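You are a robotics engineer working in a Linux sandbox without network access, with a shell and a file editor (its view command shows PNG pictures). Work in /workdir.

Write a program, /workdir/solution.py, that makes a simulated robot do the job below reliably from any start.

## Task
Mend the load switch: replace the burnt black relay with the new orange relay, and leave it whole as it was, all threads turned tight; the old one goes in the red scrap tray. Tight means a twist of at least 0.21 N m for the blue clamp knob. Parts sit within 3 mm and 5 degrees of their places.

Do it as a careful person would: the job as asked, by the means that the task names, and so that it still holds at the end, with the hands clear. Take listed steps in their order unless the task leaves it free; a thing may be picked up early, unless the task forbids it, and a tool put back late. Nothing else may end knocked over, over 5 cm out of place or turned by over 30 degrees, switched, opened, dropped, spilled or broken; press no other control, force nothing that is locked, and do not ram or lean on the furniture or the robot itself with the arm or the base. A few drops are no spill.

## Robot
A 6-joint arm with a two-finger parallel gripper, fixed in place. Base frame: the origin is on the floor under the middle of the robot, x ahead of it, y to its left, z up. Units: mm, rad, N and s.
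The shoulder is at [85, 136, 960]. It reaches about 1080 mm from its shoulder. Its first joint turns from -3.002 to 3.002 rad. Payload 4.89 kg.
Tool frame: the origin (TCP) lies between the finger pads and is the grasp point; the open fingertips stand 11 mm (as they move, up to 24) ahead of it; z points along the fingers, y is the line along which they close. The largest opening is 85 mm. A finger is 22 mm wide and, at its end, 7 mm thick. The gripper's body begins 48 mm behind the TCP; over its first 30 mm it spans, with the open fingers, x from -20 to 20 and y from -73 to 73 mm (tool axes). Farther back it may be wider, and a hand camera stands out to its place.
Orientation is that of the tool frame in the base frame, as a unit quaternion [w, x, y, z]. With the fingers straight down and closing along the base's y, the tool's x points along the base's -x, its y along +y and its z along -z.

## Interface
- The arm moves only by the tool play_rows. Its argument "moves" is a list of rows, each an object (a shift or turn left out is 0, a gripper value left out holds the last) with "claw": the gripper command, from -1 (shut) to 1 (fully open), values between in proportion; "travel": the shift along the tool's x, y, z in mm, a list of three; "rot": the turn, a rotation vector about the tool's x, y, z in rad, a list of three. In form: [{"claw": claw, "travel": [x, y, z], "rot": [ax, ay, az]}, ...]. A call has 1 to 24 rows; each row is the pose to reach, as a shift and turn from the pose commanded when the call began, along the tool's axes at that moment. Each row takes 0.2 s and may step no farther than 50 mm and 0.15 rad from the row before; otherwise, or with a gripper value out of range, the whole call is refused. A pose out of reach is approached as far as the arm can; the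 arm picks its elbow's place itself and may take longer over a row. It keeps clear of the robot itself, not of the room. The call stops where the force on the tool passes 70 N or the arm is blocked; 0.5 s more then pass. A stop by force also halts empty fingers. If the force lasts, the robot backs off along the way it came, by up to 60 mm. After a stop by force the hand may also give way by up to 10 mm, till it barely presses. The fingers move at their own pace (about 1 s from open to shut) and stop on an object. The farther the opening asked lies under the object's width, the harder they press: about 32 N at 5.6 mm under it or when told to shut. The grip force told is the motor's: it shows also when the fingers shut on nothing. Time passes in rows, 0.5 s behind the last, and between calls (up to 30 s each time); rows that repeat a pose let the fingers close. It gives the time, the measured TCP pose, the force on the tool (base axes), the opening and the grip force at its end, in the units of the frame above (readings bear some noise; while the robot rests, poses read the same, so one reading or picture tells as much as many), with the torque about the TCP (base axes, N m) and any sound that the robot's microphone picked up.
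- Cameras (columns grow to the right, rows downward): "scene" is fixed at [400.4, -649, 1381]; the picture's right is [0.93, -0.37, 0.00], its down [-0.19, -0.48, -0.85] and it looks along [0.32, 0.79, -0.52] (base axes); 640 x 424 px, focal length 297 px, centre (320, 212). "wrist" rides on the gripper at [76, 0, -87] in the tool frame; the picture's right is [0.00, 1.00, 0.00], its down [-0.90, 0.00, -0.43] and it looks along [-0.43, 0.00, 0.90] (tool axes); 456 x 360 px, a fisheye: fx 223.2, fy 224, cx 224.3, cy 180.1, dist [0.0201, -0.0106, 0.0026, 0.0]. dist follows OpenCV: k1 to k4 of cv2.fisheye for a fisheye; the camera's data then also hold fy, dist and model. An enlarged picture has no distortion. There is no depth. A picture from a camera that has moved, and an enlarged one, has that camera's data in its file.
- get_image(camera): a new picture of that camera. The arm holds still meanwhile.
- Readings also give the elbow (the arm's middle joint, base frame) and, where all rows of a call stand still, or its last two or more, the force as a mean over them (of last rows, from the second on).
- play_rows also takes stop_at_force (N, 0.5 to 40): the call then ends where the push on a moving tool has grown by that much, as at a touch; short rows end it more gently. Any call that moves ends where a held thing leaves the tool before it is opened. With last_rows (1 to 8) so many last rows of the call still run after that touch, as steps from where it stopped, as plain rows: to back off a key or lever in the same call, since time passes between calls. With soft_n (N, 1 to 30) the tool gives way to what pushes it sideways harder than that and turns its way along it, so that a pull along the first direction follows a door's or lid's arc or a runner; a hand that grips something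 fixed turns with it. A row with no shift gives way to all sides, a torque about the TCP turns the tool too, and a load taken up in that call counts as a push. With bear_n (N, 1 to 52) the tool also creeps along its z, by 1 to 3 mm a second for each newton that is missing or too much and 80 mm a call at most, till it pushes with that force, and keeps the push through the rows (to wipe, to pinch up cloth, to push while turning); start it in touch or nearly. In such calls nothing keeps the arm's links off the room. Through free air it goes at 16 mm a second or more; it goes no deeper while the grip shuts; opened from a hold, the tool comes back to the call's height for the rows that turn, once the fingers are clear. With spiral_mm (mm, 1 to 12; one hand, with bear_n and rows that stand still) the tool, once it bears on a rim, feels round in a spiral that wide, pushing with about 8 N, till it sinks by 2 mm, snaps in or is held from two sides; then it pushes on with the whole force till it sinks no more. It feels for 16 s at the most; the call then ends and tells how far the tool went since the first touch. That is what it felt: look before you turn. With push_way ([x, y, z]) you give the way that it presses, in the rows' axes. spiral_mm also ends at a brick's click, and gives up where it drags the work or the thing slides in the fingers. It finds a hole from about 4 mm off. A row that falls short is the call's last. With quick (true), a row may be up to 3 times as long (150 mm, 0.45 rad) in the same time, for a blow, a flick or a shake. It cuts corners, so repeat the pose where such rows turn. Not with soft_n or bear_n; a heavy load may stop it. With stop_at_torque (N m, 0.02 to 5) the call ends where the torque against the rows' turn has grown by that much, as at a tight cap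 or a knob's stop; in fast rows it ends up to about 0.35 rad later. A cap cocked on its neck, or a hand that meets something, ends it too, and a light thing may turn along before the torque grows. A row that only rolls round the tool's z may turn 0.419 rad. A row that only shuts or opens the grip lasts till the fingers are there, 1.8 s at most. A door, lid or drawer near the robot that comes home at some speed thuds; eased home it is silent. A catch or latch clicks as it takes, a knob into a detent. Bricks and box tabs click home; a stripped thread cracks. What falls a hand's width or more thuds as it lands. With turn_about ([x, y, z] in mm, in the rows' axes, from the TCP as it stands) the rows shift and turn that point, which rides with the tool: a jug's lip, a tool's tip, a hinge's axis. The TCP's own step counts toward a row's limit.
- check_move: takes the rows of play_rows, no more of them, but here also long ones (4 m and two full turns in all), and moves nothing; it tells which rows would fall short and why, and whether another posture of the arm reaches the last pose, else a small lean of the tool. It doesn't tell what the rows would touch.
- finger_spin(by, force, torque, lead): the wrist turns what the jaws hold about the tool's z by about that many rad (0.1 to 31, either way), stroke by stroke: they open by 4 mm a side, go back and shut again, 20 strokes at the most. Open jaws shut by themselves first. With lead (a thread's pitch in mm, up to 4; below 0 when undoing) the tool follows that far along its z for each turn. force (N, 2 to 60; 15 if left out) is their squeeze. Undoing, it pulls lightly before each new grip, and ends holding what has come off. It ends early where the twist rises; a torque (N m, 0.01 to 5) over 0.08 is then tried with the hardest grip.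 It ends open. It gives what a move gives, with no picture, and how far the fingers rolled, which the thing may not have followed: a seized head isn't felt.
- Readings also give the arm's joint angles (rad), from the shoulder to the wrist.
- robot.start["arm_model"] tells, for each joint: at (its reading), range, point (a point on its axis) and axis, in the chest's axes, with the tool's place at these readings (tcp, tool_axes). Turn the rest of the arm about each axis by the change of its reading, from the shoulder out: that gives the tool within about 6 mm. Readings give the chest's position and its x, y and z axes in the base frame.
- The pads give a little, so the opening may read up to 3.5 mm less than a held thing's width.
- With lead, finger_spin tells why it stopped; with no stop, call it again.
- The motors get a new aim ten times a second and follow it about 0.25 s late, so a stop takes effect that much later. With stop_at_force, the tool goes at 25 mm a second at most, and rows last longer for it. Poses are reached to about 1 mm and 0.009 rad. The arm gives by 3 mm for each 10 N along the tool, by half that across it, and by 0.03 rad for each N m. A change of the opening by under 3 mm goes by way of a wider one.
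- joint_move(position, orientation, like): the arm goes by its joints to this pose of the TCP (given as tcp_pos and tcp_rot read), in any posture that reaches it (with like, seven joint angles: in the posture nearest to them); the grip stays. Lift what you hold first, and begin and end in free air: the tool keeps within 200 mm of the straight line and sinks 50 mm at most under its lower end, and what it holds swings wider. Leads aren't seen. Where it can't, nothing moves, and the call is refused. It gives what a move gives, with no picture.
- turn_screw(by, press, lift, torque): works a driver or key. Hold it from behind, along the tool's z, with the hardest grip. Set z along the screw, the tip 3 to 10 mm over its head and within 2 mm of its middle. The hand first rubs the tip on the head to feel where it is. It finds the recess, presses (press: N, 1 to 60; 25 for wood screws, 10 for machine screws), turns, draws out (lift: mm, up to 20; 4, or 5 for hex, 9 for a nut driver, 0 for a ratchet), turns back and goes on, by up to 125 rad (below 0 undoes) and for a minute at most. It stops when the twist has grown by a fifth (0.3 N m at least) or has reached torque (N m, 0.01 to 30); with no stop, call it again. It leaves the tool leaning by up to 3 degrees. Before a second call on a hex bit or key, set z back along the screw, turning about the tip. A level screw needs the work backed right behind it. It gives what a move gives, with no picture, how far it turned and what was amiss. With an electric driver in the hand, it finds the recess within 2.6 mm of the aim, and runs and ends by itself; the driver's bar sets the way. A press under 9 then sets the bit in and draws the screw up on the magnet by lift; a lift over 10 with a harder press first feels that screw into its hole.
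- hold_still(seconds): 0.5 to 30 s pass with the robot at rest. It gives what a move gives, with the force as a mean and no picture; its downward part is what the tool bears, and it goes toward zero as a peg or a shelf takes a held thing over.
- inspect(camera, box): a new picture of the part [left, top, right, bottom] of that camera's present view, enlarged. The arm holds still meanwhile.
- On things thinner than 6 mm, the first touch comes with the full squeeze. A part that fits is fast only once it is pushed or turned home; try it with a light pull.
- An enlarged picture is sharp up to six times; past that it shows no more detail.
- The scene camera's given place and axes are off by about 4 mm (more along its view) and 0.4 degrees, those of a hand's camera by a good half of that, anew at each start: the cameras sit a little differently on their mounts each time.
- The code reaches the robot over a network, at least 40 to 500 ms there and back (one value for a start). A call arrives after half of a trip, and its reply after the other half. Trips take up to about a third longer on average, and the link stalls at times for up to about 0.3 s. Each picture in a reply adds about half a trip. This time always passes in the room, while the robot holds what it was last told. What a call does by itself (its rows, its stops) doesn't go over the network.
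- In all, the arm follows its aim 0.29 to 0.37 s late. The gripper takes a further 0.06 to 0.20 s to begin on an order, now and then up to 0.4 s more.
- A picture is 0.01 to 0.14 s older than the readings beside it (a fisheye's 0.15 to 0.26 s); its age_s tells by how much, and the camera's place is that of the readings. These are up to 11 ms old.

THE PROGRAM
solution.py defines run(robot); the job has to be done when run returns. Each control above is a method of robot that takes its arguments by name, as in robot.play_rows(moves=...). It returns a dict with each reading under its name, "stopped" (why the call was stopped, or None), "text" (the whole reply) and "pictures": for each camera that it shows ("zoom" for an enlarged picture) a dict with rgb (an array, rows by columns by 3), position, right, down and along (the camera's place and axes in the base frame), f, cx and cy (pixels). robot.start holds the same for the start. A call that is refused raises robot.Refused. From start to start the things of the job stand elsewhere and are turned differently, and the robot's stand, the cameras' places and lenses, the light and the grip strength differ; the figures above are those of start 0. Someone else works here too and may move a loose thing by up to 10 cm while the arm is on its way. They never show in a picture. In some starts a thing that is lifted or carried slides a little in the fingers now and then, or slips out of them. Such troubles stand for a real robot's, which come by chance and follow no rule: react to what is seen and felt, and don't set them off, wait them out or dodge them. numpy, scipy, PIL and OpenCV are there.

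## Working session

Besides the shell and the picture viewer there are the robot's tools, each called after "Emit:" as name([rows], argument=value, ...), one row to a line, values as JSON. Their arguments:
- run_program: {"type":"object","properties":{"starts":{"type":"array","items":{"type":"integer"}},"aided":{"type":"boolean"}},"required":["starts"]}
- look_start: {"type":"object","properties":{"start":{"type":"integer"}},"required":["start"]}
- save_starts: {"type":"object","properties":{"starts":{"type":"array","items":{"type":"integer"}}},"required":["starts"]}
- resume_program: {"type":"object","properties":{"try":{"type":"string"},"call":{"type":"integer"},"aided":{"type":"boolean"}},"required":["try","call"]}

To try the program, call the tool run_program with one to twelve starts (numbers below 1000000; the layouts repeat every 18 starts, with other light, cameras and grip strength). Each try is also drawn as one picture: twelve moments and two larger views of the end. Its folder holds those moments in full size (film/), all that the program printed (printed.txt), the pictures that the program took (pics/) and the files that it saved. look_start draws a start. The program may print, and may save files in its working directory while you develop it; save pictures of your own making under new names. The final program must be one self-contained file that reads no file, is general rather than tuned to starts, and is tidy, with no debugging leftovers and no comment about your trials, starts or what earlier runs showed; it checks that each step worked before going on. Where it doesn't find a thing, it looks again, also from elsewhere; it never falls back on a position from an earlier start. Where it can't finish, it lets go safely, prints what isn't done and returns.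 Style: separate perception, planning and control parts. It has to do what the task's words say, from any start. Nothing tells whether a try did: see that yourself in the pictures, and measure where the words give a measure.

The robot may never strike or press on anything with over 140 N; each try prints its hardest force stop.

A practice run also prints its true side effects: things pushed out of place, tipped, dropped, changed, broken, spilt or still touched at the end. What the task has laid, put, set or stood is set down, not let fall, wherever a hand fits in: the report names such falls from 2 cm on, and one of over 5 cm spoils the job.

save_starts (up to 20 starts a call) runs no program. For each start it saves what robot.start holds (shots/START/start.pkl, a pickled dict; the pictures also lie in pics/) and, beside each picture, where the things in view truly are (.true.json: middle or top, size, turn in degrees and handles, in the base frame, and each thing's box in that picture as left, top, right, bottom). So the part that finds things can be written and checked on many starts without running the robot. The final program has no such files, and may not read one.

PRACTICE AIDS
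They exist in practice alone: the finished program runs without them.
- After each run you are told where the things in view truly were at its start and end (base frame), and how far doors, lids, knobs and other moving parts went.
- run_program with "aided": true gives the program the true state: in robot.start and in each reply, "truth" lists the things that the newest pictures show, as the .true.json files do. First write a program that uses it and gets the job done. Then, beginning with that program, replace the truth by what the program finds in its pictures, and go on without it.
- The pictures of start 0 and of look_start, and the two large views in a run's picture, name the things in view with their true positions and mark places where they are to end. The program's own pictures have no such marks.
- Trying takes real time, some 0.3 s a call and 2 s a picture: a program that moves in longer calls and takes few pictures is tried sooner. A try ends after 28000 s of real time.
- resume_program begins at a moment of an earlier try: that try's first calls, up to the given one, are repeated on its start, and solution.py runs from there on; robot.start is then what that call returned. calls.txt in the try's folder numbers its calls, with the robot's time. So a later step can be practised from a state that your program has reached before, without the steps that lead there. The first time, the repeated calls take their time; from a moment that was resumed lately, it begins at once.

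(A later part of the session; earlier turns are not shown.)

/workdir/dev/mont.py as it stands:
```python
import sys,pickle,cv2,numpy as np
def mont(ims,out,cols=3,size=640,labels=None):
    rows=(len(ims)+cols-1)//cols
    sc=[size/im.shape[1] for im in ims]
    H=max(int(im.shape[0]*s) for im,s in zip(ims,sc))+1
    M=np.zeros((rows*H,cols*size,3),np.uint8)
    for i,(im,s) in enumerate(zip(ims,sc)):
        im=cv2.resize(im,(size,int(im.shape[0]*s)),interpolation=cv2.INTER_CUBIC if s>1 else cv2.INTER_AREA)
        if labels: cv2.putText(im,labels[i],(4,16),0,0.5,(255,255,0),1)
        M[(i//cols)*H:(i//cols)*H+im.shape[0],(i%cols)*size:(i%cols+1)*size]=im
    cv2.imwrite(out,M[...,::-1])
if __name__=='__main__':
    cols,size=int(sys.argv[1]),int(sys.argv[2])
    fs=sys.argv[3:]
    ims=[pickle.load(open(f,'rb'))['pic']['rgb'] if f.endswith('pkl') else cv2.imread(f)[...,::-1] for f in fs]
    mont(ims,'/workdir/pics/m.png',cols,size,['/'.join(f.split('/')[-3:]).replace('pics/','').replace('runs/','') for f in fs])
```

View /workdir/pics/m.png

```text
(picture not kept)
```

```bash
cd /workdir && cat dev/e8.py | head -60; python3 - <<'E'
import pickle,numpy as np
np.set_printoptions(precision=1,suppress=True,linewidth=150)
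for st in (0,3,6,7,15):
    for c in range(4):
        d=pickle.load(open(f'runs/011_start{st}/c{c}.pkl','rb'))
        R=d['R'];print(st,c,d['p'],'yaw %.0f tilt %.0f'%(np.degrees(np.arctan2(R[1,0],R[0,0])),np.degrees(np.arccos(-R[2,2]))),'mount',R.T@(d['pic']['position']-d['p']),d['pic']['f'],d['pic'].get('age_s'),[t['centre'] for t in d['truth'] if t['name']=='blue clamp knob'])
E
```

```text
def run(robot):
    a=Arm(robot)
    k=np.array(truth(robot.start,'clamp bar')[0]['centre']); k[2]=0
    u=np.array([1,-1,0])/2**.5; v=np.array([1,1,0])/2**.5; z=np.array([0,0,1.])
    P=lambda a,b,c:k+a*u+b*v+c*z
    D=lambda y,t=0:down(np.radians(y),t)
    def loose(o):
        T=[t for t in truth(o,'orange relay') if np.hypot(*(np.array(t['centre'])-k)[:2])>62 or t['centre'][2]>860]
        print('   loose',[(t['centre'],t['yaw'],t['tilt']) for t in T], [t.get('top') for t in truth(o,'red scrap tray')][:1],[t['centre'] for t in truth(o,'clamp bar')]); return T[0] if T else None
    loose(robot.start)
    a.go(P(0,0,1060),D(-135,0.25)); r=loose(a.pic('s0'))
    body=[P(i*92,j*52,834) for i in(-1,1) for j in(-1,1)]+[P(0,0,896)]
    a.go(P(0,20,950),D(-180,0.25)); a.pic('c0',a.box(body,4))
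    a.go(P(0,20,950),D(-225,0.)); a.pic('c1',a.box(body,4))
    a.go(P(0,60,970),D(-135,0.55)); a.pic('c2',a.box(body,4))
    a.go(P(0,0,950),D(-45,0.)); a.pic('c3',a.box(body,4)); r=loose(a.pic('s1')) or r
    c=np.array(r['centre']); y=(r['yaw']+225)%180-225
    a.go([c[0],c[1],950],D(-135)); a.go([c[0],c[1],900],D(y)); r=loose(a.pic('r0'))
    c=np.array(r['centre']); y=(r['yaw']+225)%180-225
    a.go([c[0],c[1],885],D(y),claw=0.2); a.pic('r1',a.box([c],40))
    a.go(c+[0,0,20],step=10); a.grip(0); loose(a.pic('h0',[174,165,274,265]))
    a.go([c[0],c[1],945]); loose(a.pic('h1',[174,165,274,265]))
    for i,(p,R) in enumerate([(P(23,0,945),D(-45)),(P(23,-100,945),D(-90)),(P(120,-100,900),D(-45)),(P(23,-100,870),D(-45))]):
        if a.o['finger_gap']<10: break
        a.go(p,R); loose(a.pic('h%d'%(i+2),[174,165,274,265]))
    a.go(P(23,-100,845)); a.go(P(23,-100,825),step=1,rest=0,stop_at_force=3); a.grip(50); a.go(P(23,-100,950)); loose(a.pic('s2'))
0 0 [541.6 569.  949.9] yaw 180 tilt 14 mount [ 75.   -1.5 -86.9] 435.3 0.223 [[527.0, 555.0, 887.0]]
0 1 [540.6 569.3 949.7] yaw 135 tilt 0 mount [ 74.3  -0.2 -87. ] 500.3 0.222 [[527.0, 555.0, 887.0]]
0 2 [562.2 590.3 965.2] yaw -158 tilt 25 mount [ 75.2  -1.1 -87. ] 474.2 0.21 [[527.0, 555.0, 887.0]]
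0 3 [510.2 564.9 938.4] yaw -66 tilt 8 mount [ 77.1  -0.2 -86.6] 401.1 0.212 [[527.0, 555.0, 887.0]]
3 0 [626.5 576.9 960. ] yaw 176 tilt 13 mount [ 74.9  -1.1 -87.1] 470.6 0.242 [[633.0, 590.0, 887.0]]
3 1 [626.9 577.6 958.9] yaw 130 tilt 2 mount [ 74.3  -0.5 -86.9] 500.3 0.236 [[633.0, 590.0, 887.0]]
3 2 [640.6 588.7 968.6] yaw 173 tilt 14 mount [ 74.8  -1.4 -86.9] 471.1 0.217 [[633.0, 590.0, 887.0]]
3 3 [588.  590.1 930.6] yaw -96 tilt 19 mount [ 76.7  -0.6 -86.7] 429.6 0.216 [[633.0, 590.0, 887.0]]
6 0 [646.4 533.9 949.8] yaw -180 tilt 14 mount [ 76.1   1.6 -86.9] 436.1 0.18 [[633.0, 520.0, 887.0]]
6 1 [646.9 534.9 950.3] yaw 135 tilt 0 mount [ 77.1   0.6 -86.6] 500.3 0.162 [[633.0, 520.0, 887.0]]
6 2 [661.1 548.4 960. ] yaw 179 tilt 17 mount [ 76.2   1.4 -86.4] 452.3 0.163 [[633.0, 520.0, 887.0]]
6 3 [608.1 542.9 925.2] yaw -89 tilt 17 mount [ 74.    0.8 -87.1] 362.0 0.177 [[633.0, 520.0, 887.0]]
7 0 [576.8 603.8 949.6] yaw 180 tilt 14 mount [ 74.5  -0.4 -87.1] 432.7 0.223 [[562.0, 590.0, 887.0]]
7 1 [576.3 603.5 949.5] yaw 135 tilt 0 mount [ 74.7   0.7 -86.7] 499.1 0.227 [[562.0, 590.0, 887.0]]
7 2 [590.2 618.4 960.6] yaw 180 tilt 17 mount [ 74.1  -0.8 -86.7] 453.1 0.221 [[562.0, 590.0, 887.0]]
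7 3 [537.5 612.8 925.9] yaw -88 tilt 17 mount [ 76.2  -1.3 -86.2] 362.0 0.236 [[562.0, 590.0, 887.0]]
15 0 [617.2 590.2 962.2] yaw 173 tilt 12 mount [ 76.8   0.7 -86.8] 514.7 0.204 [[704.0, 590.0, 887.0]]
15 1 [616.9 590.9 961.7] yaw 127 tilt 3 mount [ 76.9  -0.2 -86.9] 593.0 0.208 [[704.0, 590.0, 887.0]]
15 2 [631.5 601.9 971.8] yaw 171 tilt 14 mount [ 76.9   0.8 -86.6] 521.5 0.198 [[704.0, 590.0, 887.0]]
15 3 [580.3 605.1 934. ] yaw -98 tilt 19 mount [ 75.1   1.  -87.2] 475.7 0.205 [[704.0, 590.0, 887.0]]
```

```bash
cd /workdir && python3 - <<'E'
import pickle,numpy as np,glob
from scipy.spatial.transform import Rotation as Rot
np.set_printoptions(precision=2,suppress=True,linewidth=170)
a=np.arctan2(.4304,.9027)
M=np.array([[0,1,0],[-np.cos(a),0,-np.sin(a)],[-np.sin(a),0,np.cos(a)]]).T
for st in (0,3,6,7,15):
    s=pickle.load(open(f'shots/{st}/start.pkl','rb'))
    q=s['tcp_rot']; ds=[dict(pic=s['pictures']['wrist'],p=np.array(s['tcp_pos']),R=Rot.from_quat([*q[1:],q[0]]).as_matrix())]
    ds+=[pickle.load(open(f,'rb')) for f in sorted(glob.glob(f'runs/011_start{st}/*.pkl'))]
    for d in ds:
        p=d['pic'];R=d['R']
        off=p['position']-d['p']-R@[76,0,-87]
        s=''
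        if p.get('model')=='fisheye':
            A=np.stack([p['right'],p['down'],p['along']],1)
            w=Rot.from_matrix(A@(R@M).T).as_rotvec(); s='world %s tool %s'%(w*1000,R.T@w*1000)
        print(st,'yaw %4.0f tilt %2.0f'%(np.degrees(np.arctan2(R[1,0],R[0,0])),np.degrees(np.arccos(-R[2,2]))),'world',off,'tool',R.T@off,s)
E
```

```text
0 yaw  180 tilt  0 world [ 0.9 -0.9 -0.1] tool [-0.9 -0.9  0.1] world [-0.91 -0.   -1.1 ] tool [ 0.91 -0.    1.1 ]
0 yaw  180 tilt 14 world [ 0.94 -1.49 -0.34] tool [-0.99 -1.49  0.1 ] 
0 yaw  135 tilt  0 world [ 1.04 -1.35  0.04] tool [-1.69 -0.21 -0.04] 
0 yaw -158 tilt 25 world [ 1.12 -0.69 -0.24] tool [-0.81 -1.06 -0.01] 
0 yaw  -66 tilt  8 world [ 0.65 -0.98 -0.3 ] tool [ 1.13 -0.15  0.41] 
0 yaw  157 tilt  8 world [ 0.77 -1.06 -0.3 ] tool [-1.07 -0.69  0.42] 
0 yaw  157 tilt  8 world [ 1.75 -0.29 -0.3 ] tool [-1.67  0.39  0.55] 
0 yaw  -45 tilt  0 world [ 0.45 -0.87  0.15] tool [ 0.93  0.3  -0.15] 
0 yaw  157 tilt  9 world [ 0.63 -1.04 -0.37] tool [-0.93 -0.73  0.48] world [-1.55  0.49 -1.44] tool [ 1.81 -0.2   1.18]
0 yaw  157 tilt  9 world [ 0.83 -1.24 -0.07] tool [-1.23 -0.83  0.21] 
0 yaw -135 tilt 14 world [ 0.68 -0.94 -0.39] tool [ 0.08 -1.15  0.42] world [-0.57  0.18 -1.55] tool [-0.12  0.54  1.57]
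0 yaw  -66 tilt  8 world [ 0.65 -0.98 -0.3 ] tool [ 1.13 -0.15  0.41] world [ 0.52 -0.33 -1.12] tool [ 0.42 -0.2   1.19]
0 yaw  -45 tilt  0 world [ 0.87 -0.93 -0.36] tool [1.27 0.04 0.36] world [-1.43  1.17 -0.85] tool [-1.84  0.19  0.85]
3 yaw  180 tilt  0 world [ 1.1 -1.  -0.2] tool [-1.1 -1.   0.2] world [ 0.23 -1.03 -0.1 ] tool [-0.23 -1.03  0.1 ]
3 yaw  176 tilt 13 world [ 0.99 -1.15 -0.13] tool [-1.08 -1.07 -0.12] 
3 yaw  130 tilt  2 world [ 0.78 -1.63 -0.14] tool [-1.75 -0.47  0.14] 
3 yaw  173 tilt 14 world [ 1.02 -1.56 -0.22] tool [-1.23 -1.42  0.07] 
3 yaw  -96 tilt 19 world [ 0.58 -0.73 -0.05] tool [ 0.66 -0.59  0.32] 
3 yaw  -76 tilt 20 world [ 0.56 -0.76  0.12] tool [ 0.88 -0.33  0.13] 
3 yaw  -76 tilt 20 world [ 3.21 -1.69  2.99] tool [ 2.94 -3.31 -1.6 ] 
3 yaw  -45 tilt  1 world [ 0.33 -0.74  0.23] tool [ 0.75  0.29 -0.23] 
3 yaw  -75 tilt 19 world [ 0.74 -0.49 -0.43] tool [ 0.57 -0.43  0.68] world [ 0.81 -0.58 -1.05] tool [ 0.54 -0.31  1.31]
3 yaw  -75 tilt 19 world [ 0.71 -0.84 -0.08] tool [ 0.96 -0.39  0.39] 
3 yaw -140 tilt 13 world [ 1.   -1.31  0.32] tool [ 0.14 -1.65 -0.28] world [ 0.32  0.42 -0.38] tool [-0.59  0.12  0.26]
3 yaw  -96 tilt 19 world [ 0.68 -0.73 -0.05] tool [ 0.65 -0.69  0.35] world [ 0.4  -0.55 -0.87] tool [ 0.42 -0.14  1.01]
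3 yaw  -45 tilt  4 world [ 0.43 -0.78 -0.08] tool [0.85 0.25 0.07] world [-0.09 -1.02 -0.13] tool [0.66 0.79 0.08]
6 yaw  180 tilt  0 world [-0.3  1.3 -0.1] tool [0.3 1.3 0.1] world [-0.78 -0.27 -0.23] tool [ 0.78 -0.27  0.23]
6 yaw -180 tilt 14 world [-0.16  1.55 -0.03] tool [0.14 1.55 0.07] 
6 yaw  135 tilt  0 world [-0.29  1.21 -0.4 ] tool [1.06 0.65 0.4 ] 
6 yaw  179 tilt 17 world [-0.41  1.35 -0.7 ] tool [0.22 1.43 0.63] 
6 yaw  -89 tilt 17 world [-0.87  1.92 -0.34] tool [-1.96  0.84 -0.1 ] 
6 yaw -130 tilt 17 world [-0.3   1.55 -0.44] tool [-0.94  1.33  0.17] 
6 yaw -129 tilt 17 world [0.64 1.71 1.24] tool [-1.83  0.26 -1.21] 
6 yaw  -92 tilt 10 world [-1.84  3.43  0.21] tool [-3.38  1.87 -0.54] 
6 yaw -129 tilt 17 world [-0.22  1.84  0.05] tool [-1.28  1.31 -0.29] world [-0.66  0.85 -2.31] tool [-0.01  1.65  1.94]
6 yaw -130 tilt 17 world [-0.13  1.46 -0.21] tool [-1.01  1.08  0.03] 
6 yaw -135 tilt 14 world [-0.19  1.82 -0.05] tool [-1.13  1.43 -0.23] world [-0.56  0.5  -0.59] tool [-0.1   0.75  0.58]
6 yaw  -89 tilt 17 world [-0.87  1.92 -0.44] tool [-1.97  0.87 -0.01] world [ 0.17 -0.18 -3.22] tool [-0.17  0.7   3.15]
6 yaw  -91 tilt 11 world [-0.62  1.76 -0.06] tool [-1.75  0.66  0.  ] world [-1.08  0.96 -0.64] tool [-0.92  1.2   0.45]
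7 yaw  180 tilt  0 world [ 1.7 -0.5 -0.2] tool [-1.7 -0.5  0.2] world [-1.38  0.67 -1.31] tool [1.38 0.67 1.31]
7 yaw  180 tilt 14 world [ 1.44 -0.4  -0.23] tool [-1.45 -0.4  -0.13] 
7 yaw  135 tilt  0 world [ 1.47 -0.43 -0.26] tool [-1.35  0.74  0.26] 
7 yaw  180 tilt 17 world [ 1.8  -0.81 -0.73] tool [-1.93 -0.79  0.3 ] 
7 yaw  -88 tilt 17 world [ 1.49 -0.17 -0.38] tool [ 0.18 -1.32  0.78] 
7 yaw -160 tilt 16 world [ 1.65 -0.14 -0.4 ] tool [-1.38 -0.56  0.84] 
7 yaw -160 tilt 17 world [ 1.88 -0.47 -0.2 ] tool [-1.52 -0.97  0.74] 
7 yaw -160 tilt 16 world [ 1.62 -0.34 -0.37] tool [-1.29 -0.74  0.82] world [-1.14  0.75 -0.19] tool [ 0.84  1.08 -0.19]
7 yaw -160 tilt 16 world [ 1.72 -0.44  0.13] tool [-1.46 -0.95  0.37] 
7 yaw -135 tilt 14 world [ 1.36 -0.05 -0.14] tool [-0.93 -0.99 -0.1 ] world [-1.68  0.07 -2.45] tool [0.49 1.23 2.66]
7 yaw  -88 tilt 17 world [ 1.49 -0.17 -0.48] tool [ 0.17 -1.3   0.88] world [-1.    2.96 -3.76] tool [-3.39  1.76  3.04]
15 yaw  180 tilt  0 world [-0.4  0.9 -0.2] tool [0.4 0.9 0.2] world [0.83 0.22 0.72] tool [-0.83  0.22 -0.72]
15 yaw  173 tilt 12 world [-0.74  0.85  0.01] tool [0.82 0.74 0.18] 
15 yaw  127 tilt  3 world [-0.75  0.61 -0.09] tool [ 0.94 -0.23  0.07] 
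15 yaw  171 tilt 14 world [-0.89  0.87 -0.29] tool [0.92 0.76 0.45] 
15 yaw  -98 tilt 19 world [-0.91  0.98 -0.19] tool [-0.86  1.02 -0.22] 
15 yaw  167 tilt 19 world [-0.72  0.96  0.04] tool [ 0.86  0.75 -0.37] world [ 1.88 -1.05  1.76] tool [-2.52 -0.64 -0.98]
15 yaw -143 tilt 12 world [-0.77  0.57 -0.74] tool [0.12 0.93 0.76] world [-0.15  1.2   1.6 ] tool [-0.27  1.02 -1.71]
15 yaw  -98 tilt 19 world [-0.91  0.98 -0.29] tool [-0.87  1.05 -0.13] world [ 1.49  0.27 -0.9 ] tool [-0.55 -1.1   1.27]
```

```bash
cd /workdir
cat > dev/col.py <<'E'
import pickle,numpy as np,cv2,sys
sys.path.insert(0,'dev')
from mont import mont
def balance(rgb):
    x=rgb.reshape(-1,3).astype(float); m=x.mean(1)
    x=x[(m>50)&(m<220)&(np.ptp(x,axis=1)<0.3*m)]
    g=np.median(x/x.mean(1,keepdims=True),0); return 1/g
ims=[]
for st in (0,1,2,3,5,6,7,9,11,12,13,15):
    d=pickle.load(open(f'runs/011_start{st}/s0.pkl','rb')); g=balance(d['pic']['rgb'])
    s=pickle.load(open(f'shots/{st}/start.pkl','rb'))
    print(st,g.round(3),balance(s['pictures']['wrist']['rgb']).round(3),balance(s['pictures']['scene']['rgb']).round(3))
    ims.append(np.clip(d['pic']['rgb']*g,0,255).astype(np.uint8))
mont(ims,'pics/m.png',4,480)
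E
python3 dev/col.py
```

```text
0 [0.965 0.983 1.059] [0.964 0.981 1.061] [1.004 0.966 1.034]
1 [0.947 0.983 1.08 ] [0.947 0.981 1.082] [0.942 0.974 1.096]
2 [0.923 0.998 1.097] [0.923 0.993 1.099] [0.954 0.986 1.068]
3 [0.963 0.992 1.05 ] [0.961 0.99  1.054] [0.965 0.991 1.048]
5 [1.    0.977 1.026] [0.997 0.975 1.03 ] [1.008 0.97  1.023]
6 [0.955 0.987 1.066] [0.955 0.985 1.068] [0.912 1.    1.109]
7 [0.947 0.978 1.087] [0.947 0.976 1.087] [0.94  0.967 1.11 ]
9 [0.951 0.972 1.089] [0.951 0.971 1.091] [0.939 0.978 1.099]
11 [0.947 0.99  1.073] [0.945 0.988 1.077] [0.927 0.986 1.102]
12 [0.932 0.989 1.092] [0.933 0.986 1.094] [0.942 0.989 1.08 ]
13 [0.967 0.987 1.053] [0.967 0.984 1.055] [0.958 0.982 1.068]
15 [0.969 0.968 1.071] [0.967 0.966 1.074] [0.928 0.975 1.115]
```

View /workdir/pics/m.png

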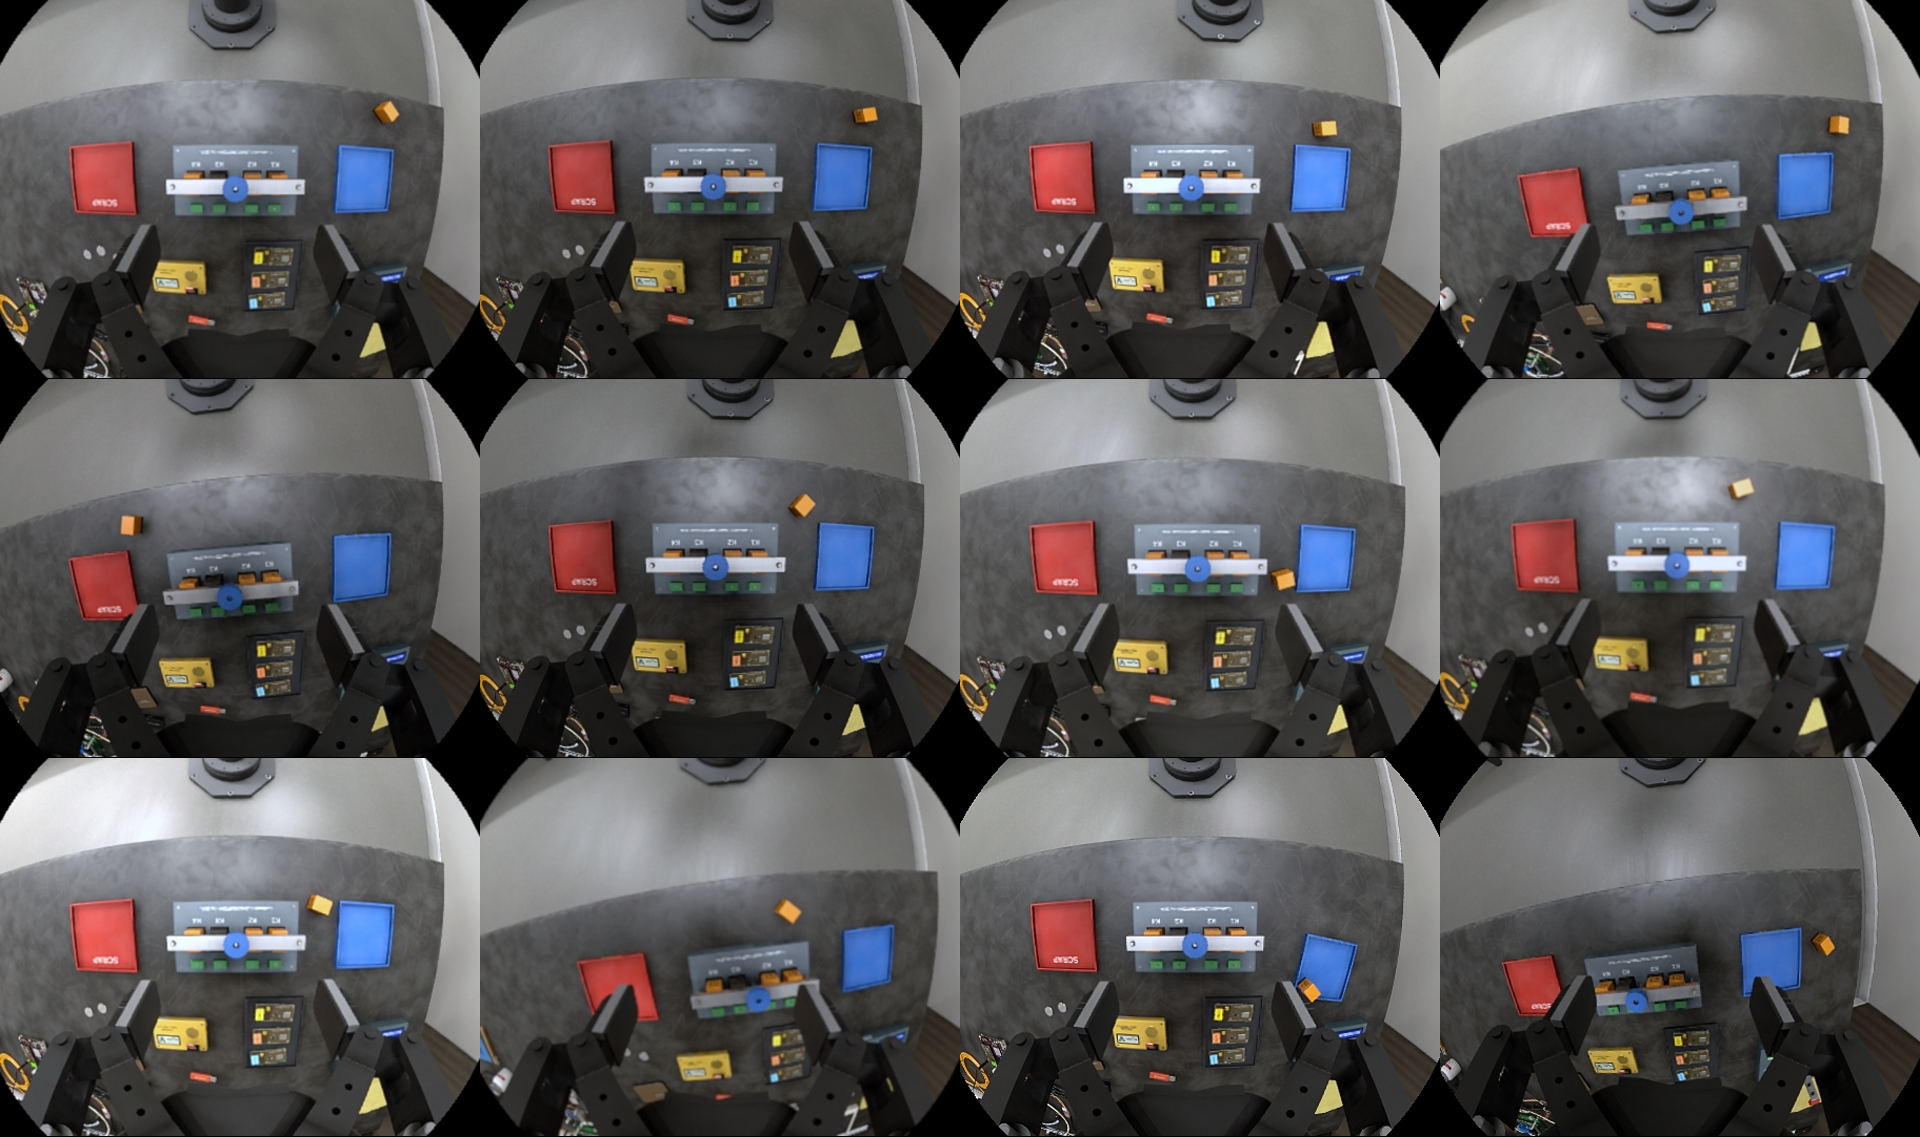

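```bash
cd /workdir && cat > dev/col2.py <<'E'
import pickle,numpy as np,cv2,sys
sys.path.insert(0,'dev')
from mont import mont
def balance(rgb):
    x=rgb.reshape(-1,3).astype(float); m=x.mean(1)
    x=x[(m>50)&(m<220)&(np.ptp(x,axis=1)<0.3*m)]
    g=np.median(x/x.mean(1,keepdims=True),0); return 1/g
C={'blue':(218,22,.42,(0,0,255)),'orange':(32,16,.25,(255,128,0)),'green':(128,35,.28,(0,255,0)),'red':(357,13,.45,(255,0,0))}
def show(rgb,g):
    x=(rgb*g).astype(np.float32); h,s,v=cv2.split(cv2.cvtColor(x,cv2.COLOR_RGB2HSV))
    o=np.repeat((v*.4).clip(0,255).astype(np.uint8)[...,None],3,2)
    for n,(H,w,S,c) in C.items():
        o[(abs((h-H+180)%360-180)<w)&(s>S)&(s*v>22)]=c
    return o
ims=[]
for st in (0,2,9,11,12,15):
    s=pickle.load(open(f'shots/{st}/start.pkl','rb')); g=balance(s['pictures']['wrist']['rgb'])
    for n in('s0','c1','r1'):
        ims.append(show(pickle.load(open(f'runs/011_start{st}/{n}.pkl','rb'))['pic']['rgb'],g))
s=pickle.load(open(f'shots/4/start.pkl','rb')); g=balance(s['pictures']['wrist']['rgb'])
for n in('006_start4/h','007_start4/b','007_start4/c','007_start4/h','006_start4/a','007_start4/a'): ims.append(show(pickle.load(open(f'runs/{n}.pkl','rb'))['pic']['rgb'],g))
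mont(ims,'pics/m.png',6,320)
E
python3 dev/col2.py
```

```text
Traceback (most recent call last):
  File "/workdir/dev/col2.py", line 19, in <module>
    ims.append(show(pickle.load(open(f'runs/011_start{st}/{n}.pkl','rb'))['pic']['rgb'],g))
                                ~~~~^^^^^^^^^^^^^^^^^^^^^^^^^^^^^^^^^^^^
FileNotFoundError: [Errno 2] No such file or directory: 'runs/011_start15/r1.pkl'
```

View /workdir/pics/m.png

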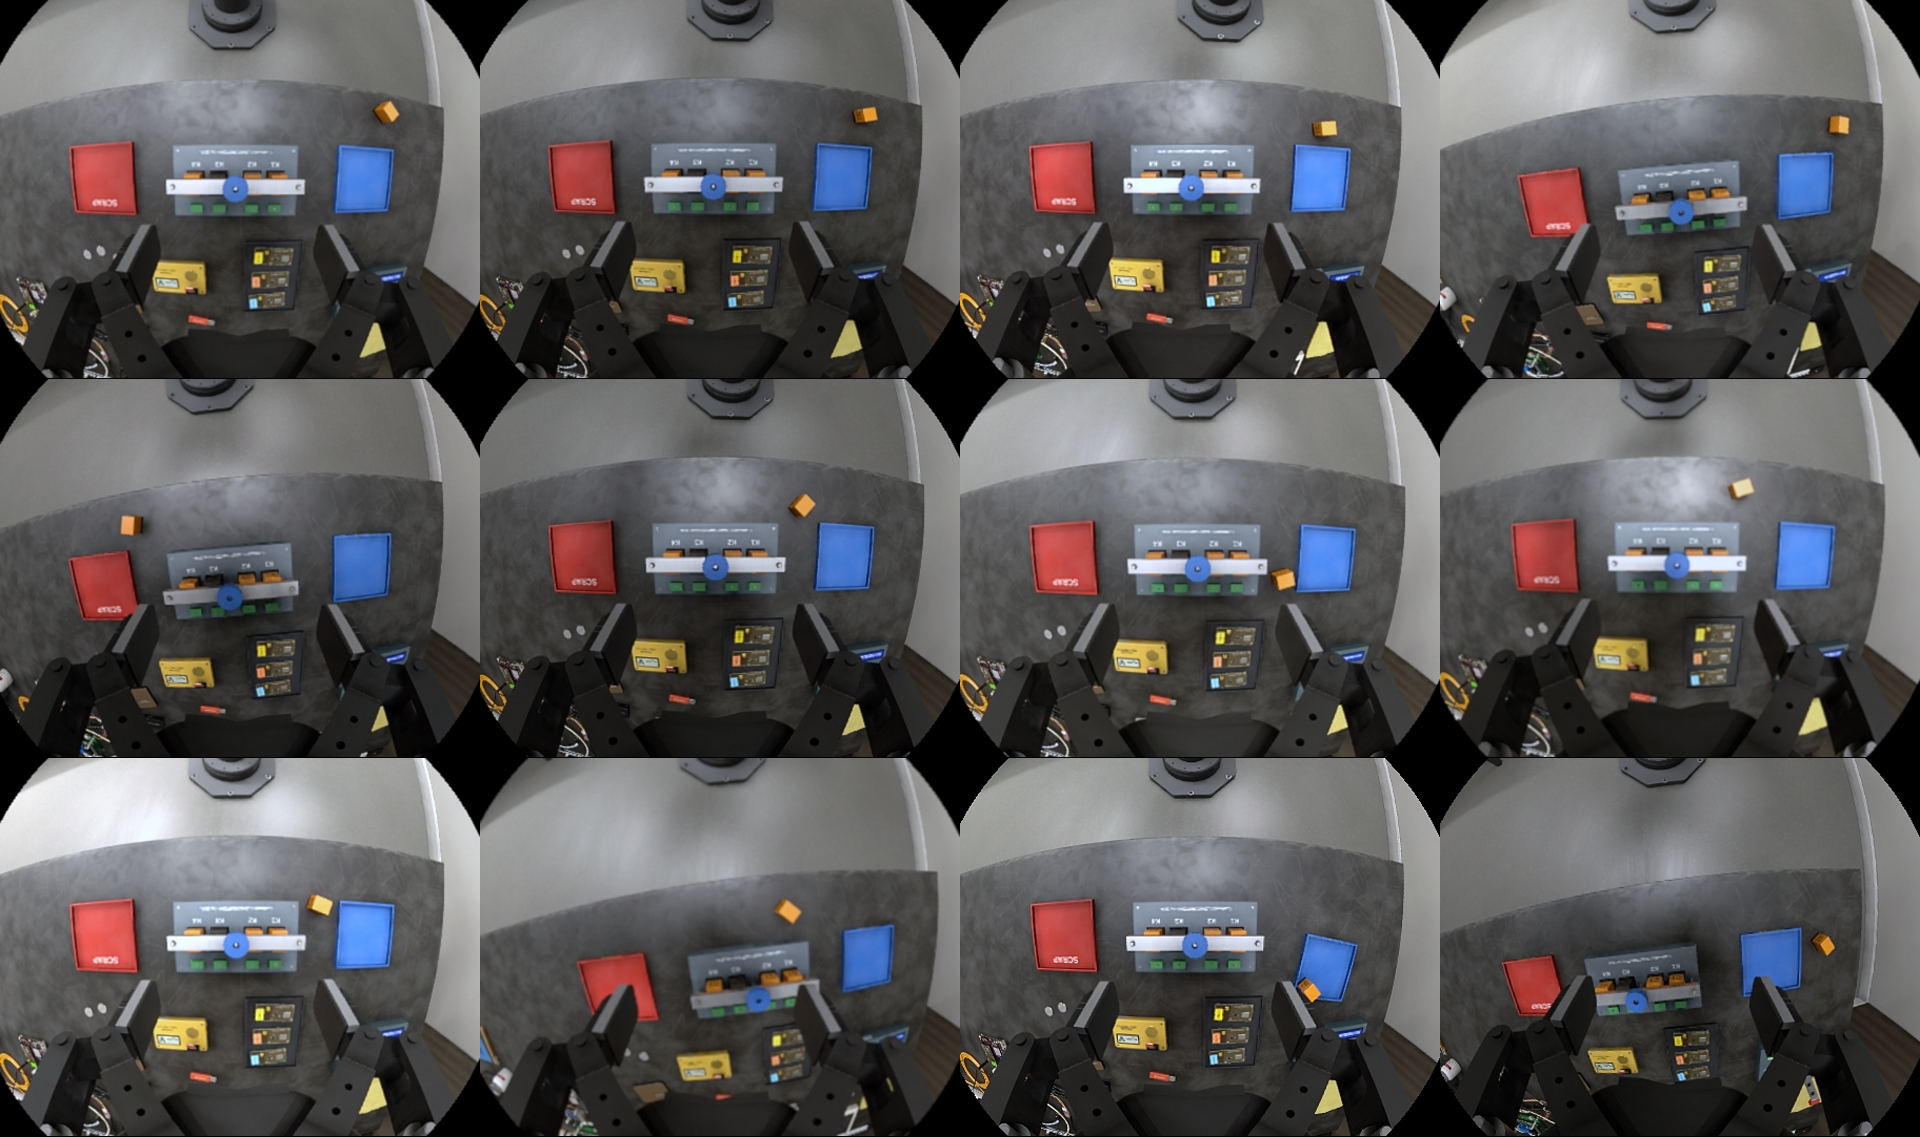

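```bash
cd /workdir && sed -i 's/(0,2,9,11,12,15)/(0,2,9,11,12,13)/' dev/col2.py && python3 dev/col2.py; ls runs/011_start*/r1.pkl
```

```text
runs/011_start0/r1.pkl
runs/011_start1/r1.pkl
runs/011_start11/r1.pkl
runs/011_start12/r1.pkl
runs/011_start2/r1.pkl
runs/011_start3/r1.pkl
runs/011_start5/r1.pkl
runs/011_start6/r1.pkl
runs/011_start7/r1.pkl
runs/011_start9/r1.pklTraceback (most recent call last):
  File "/workdir/dev/col2.py", line 19, in <module>
    ims.append(show(pickle.load(open(f'runs/011_start{st}/{n}.pkl','rb'))['pic']['rgb'],g))
                                ~~~~^^^^^^^^^^^^^^^^^^^^^^^^^^^^^^^^^^^^
FileNotFoundError: [Errno 2] No such file or directory: 'runs/011_start13/r1.pkl'
```

View /workdir/pics/m.png

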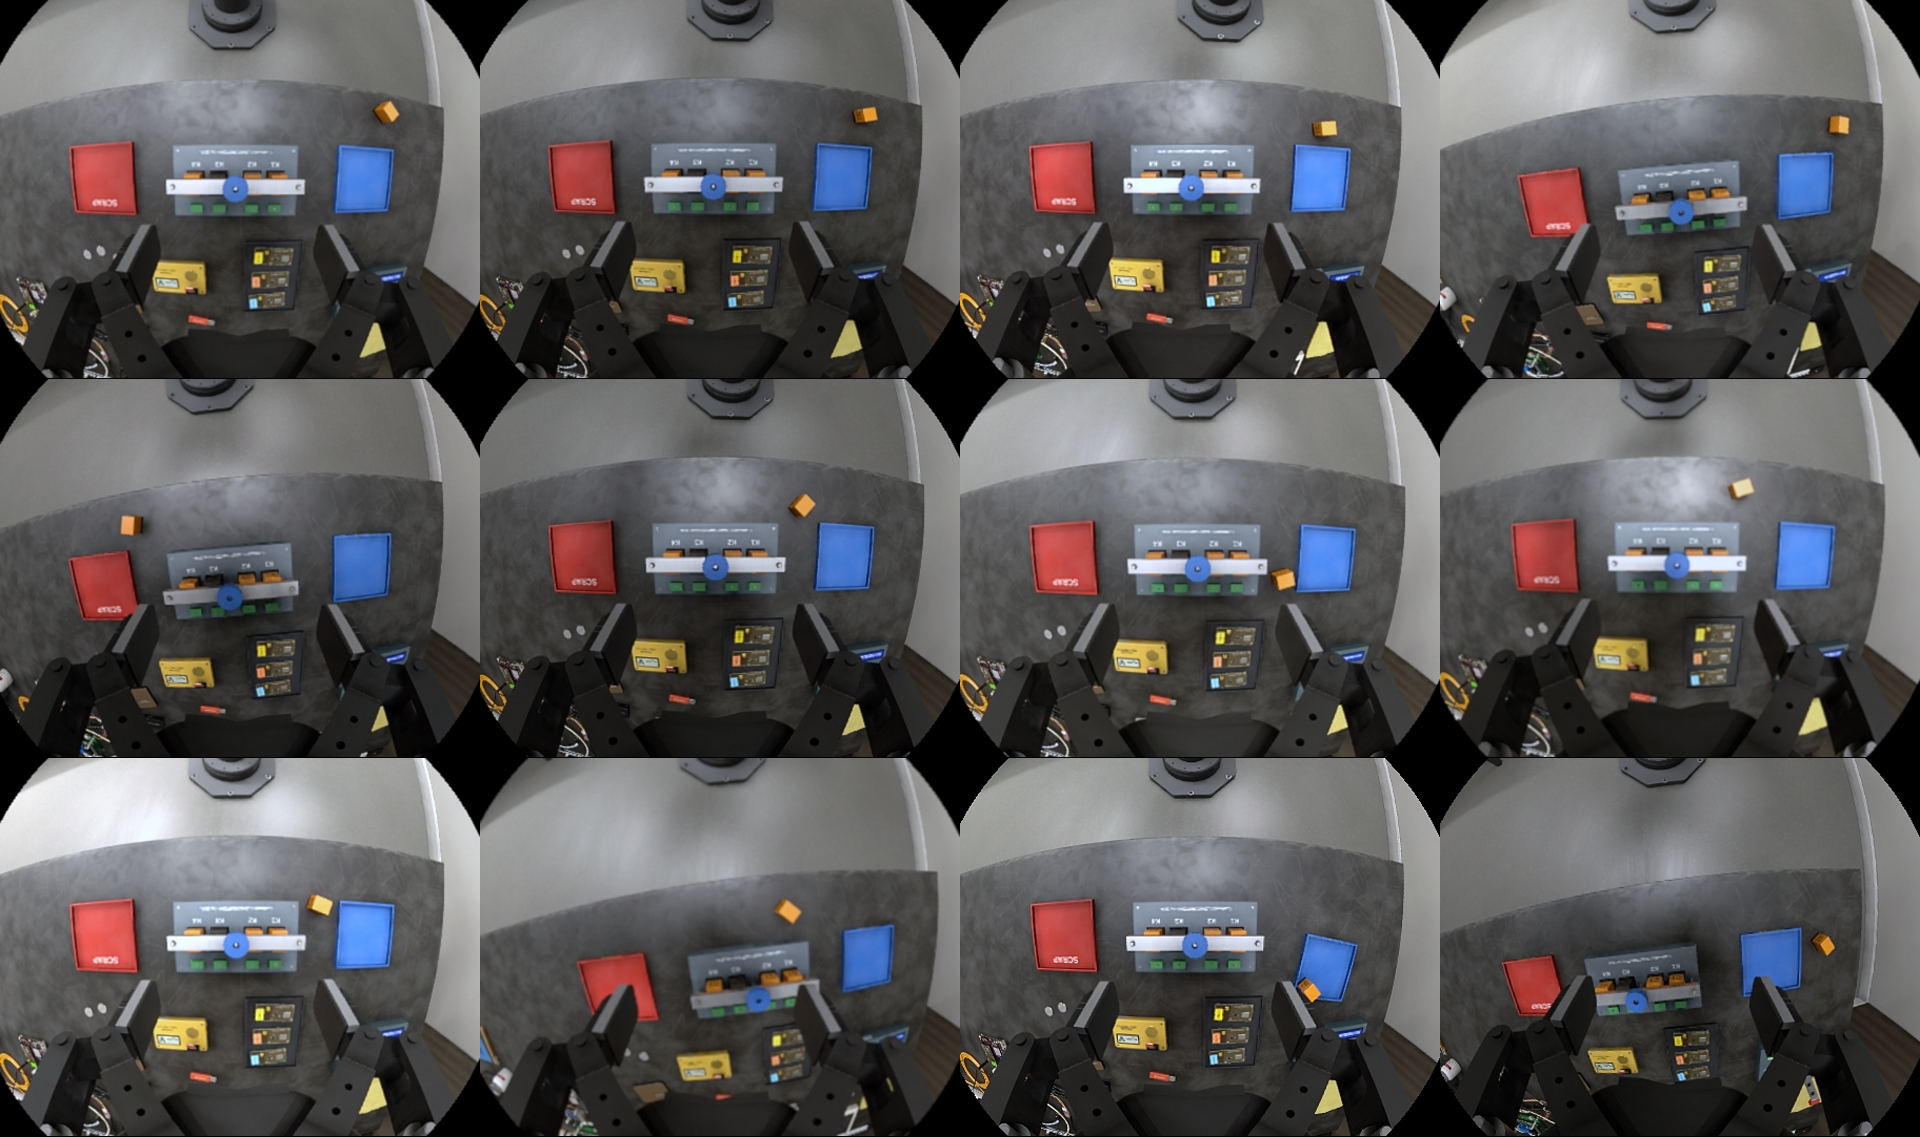

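```bash
cd /workdir && sed -i 's/(0,2,9,11,12,13)/(0,2,9,11,12,3)/' dev/col2.py && python3 dev/col2.py && echo ok
```

```text
ok
```

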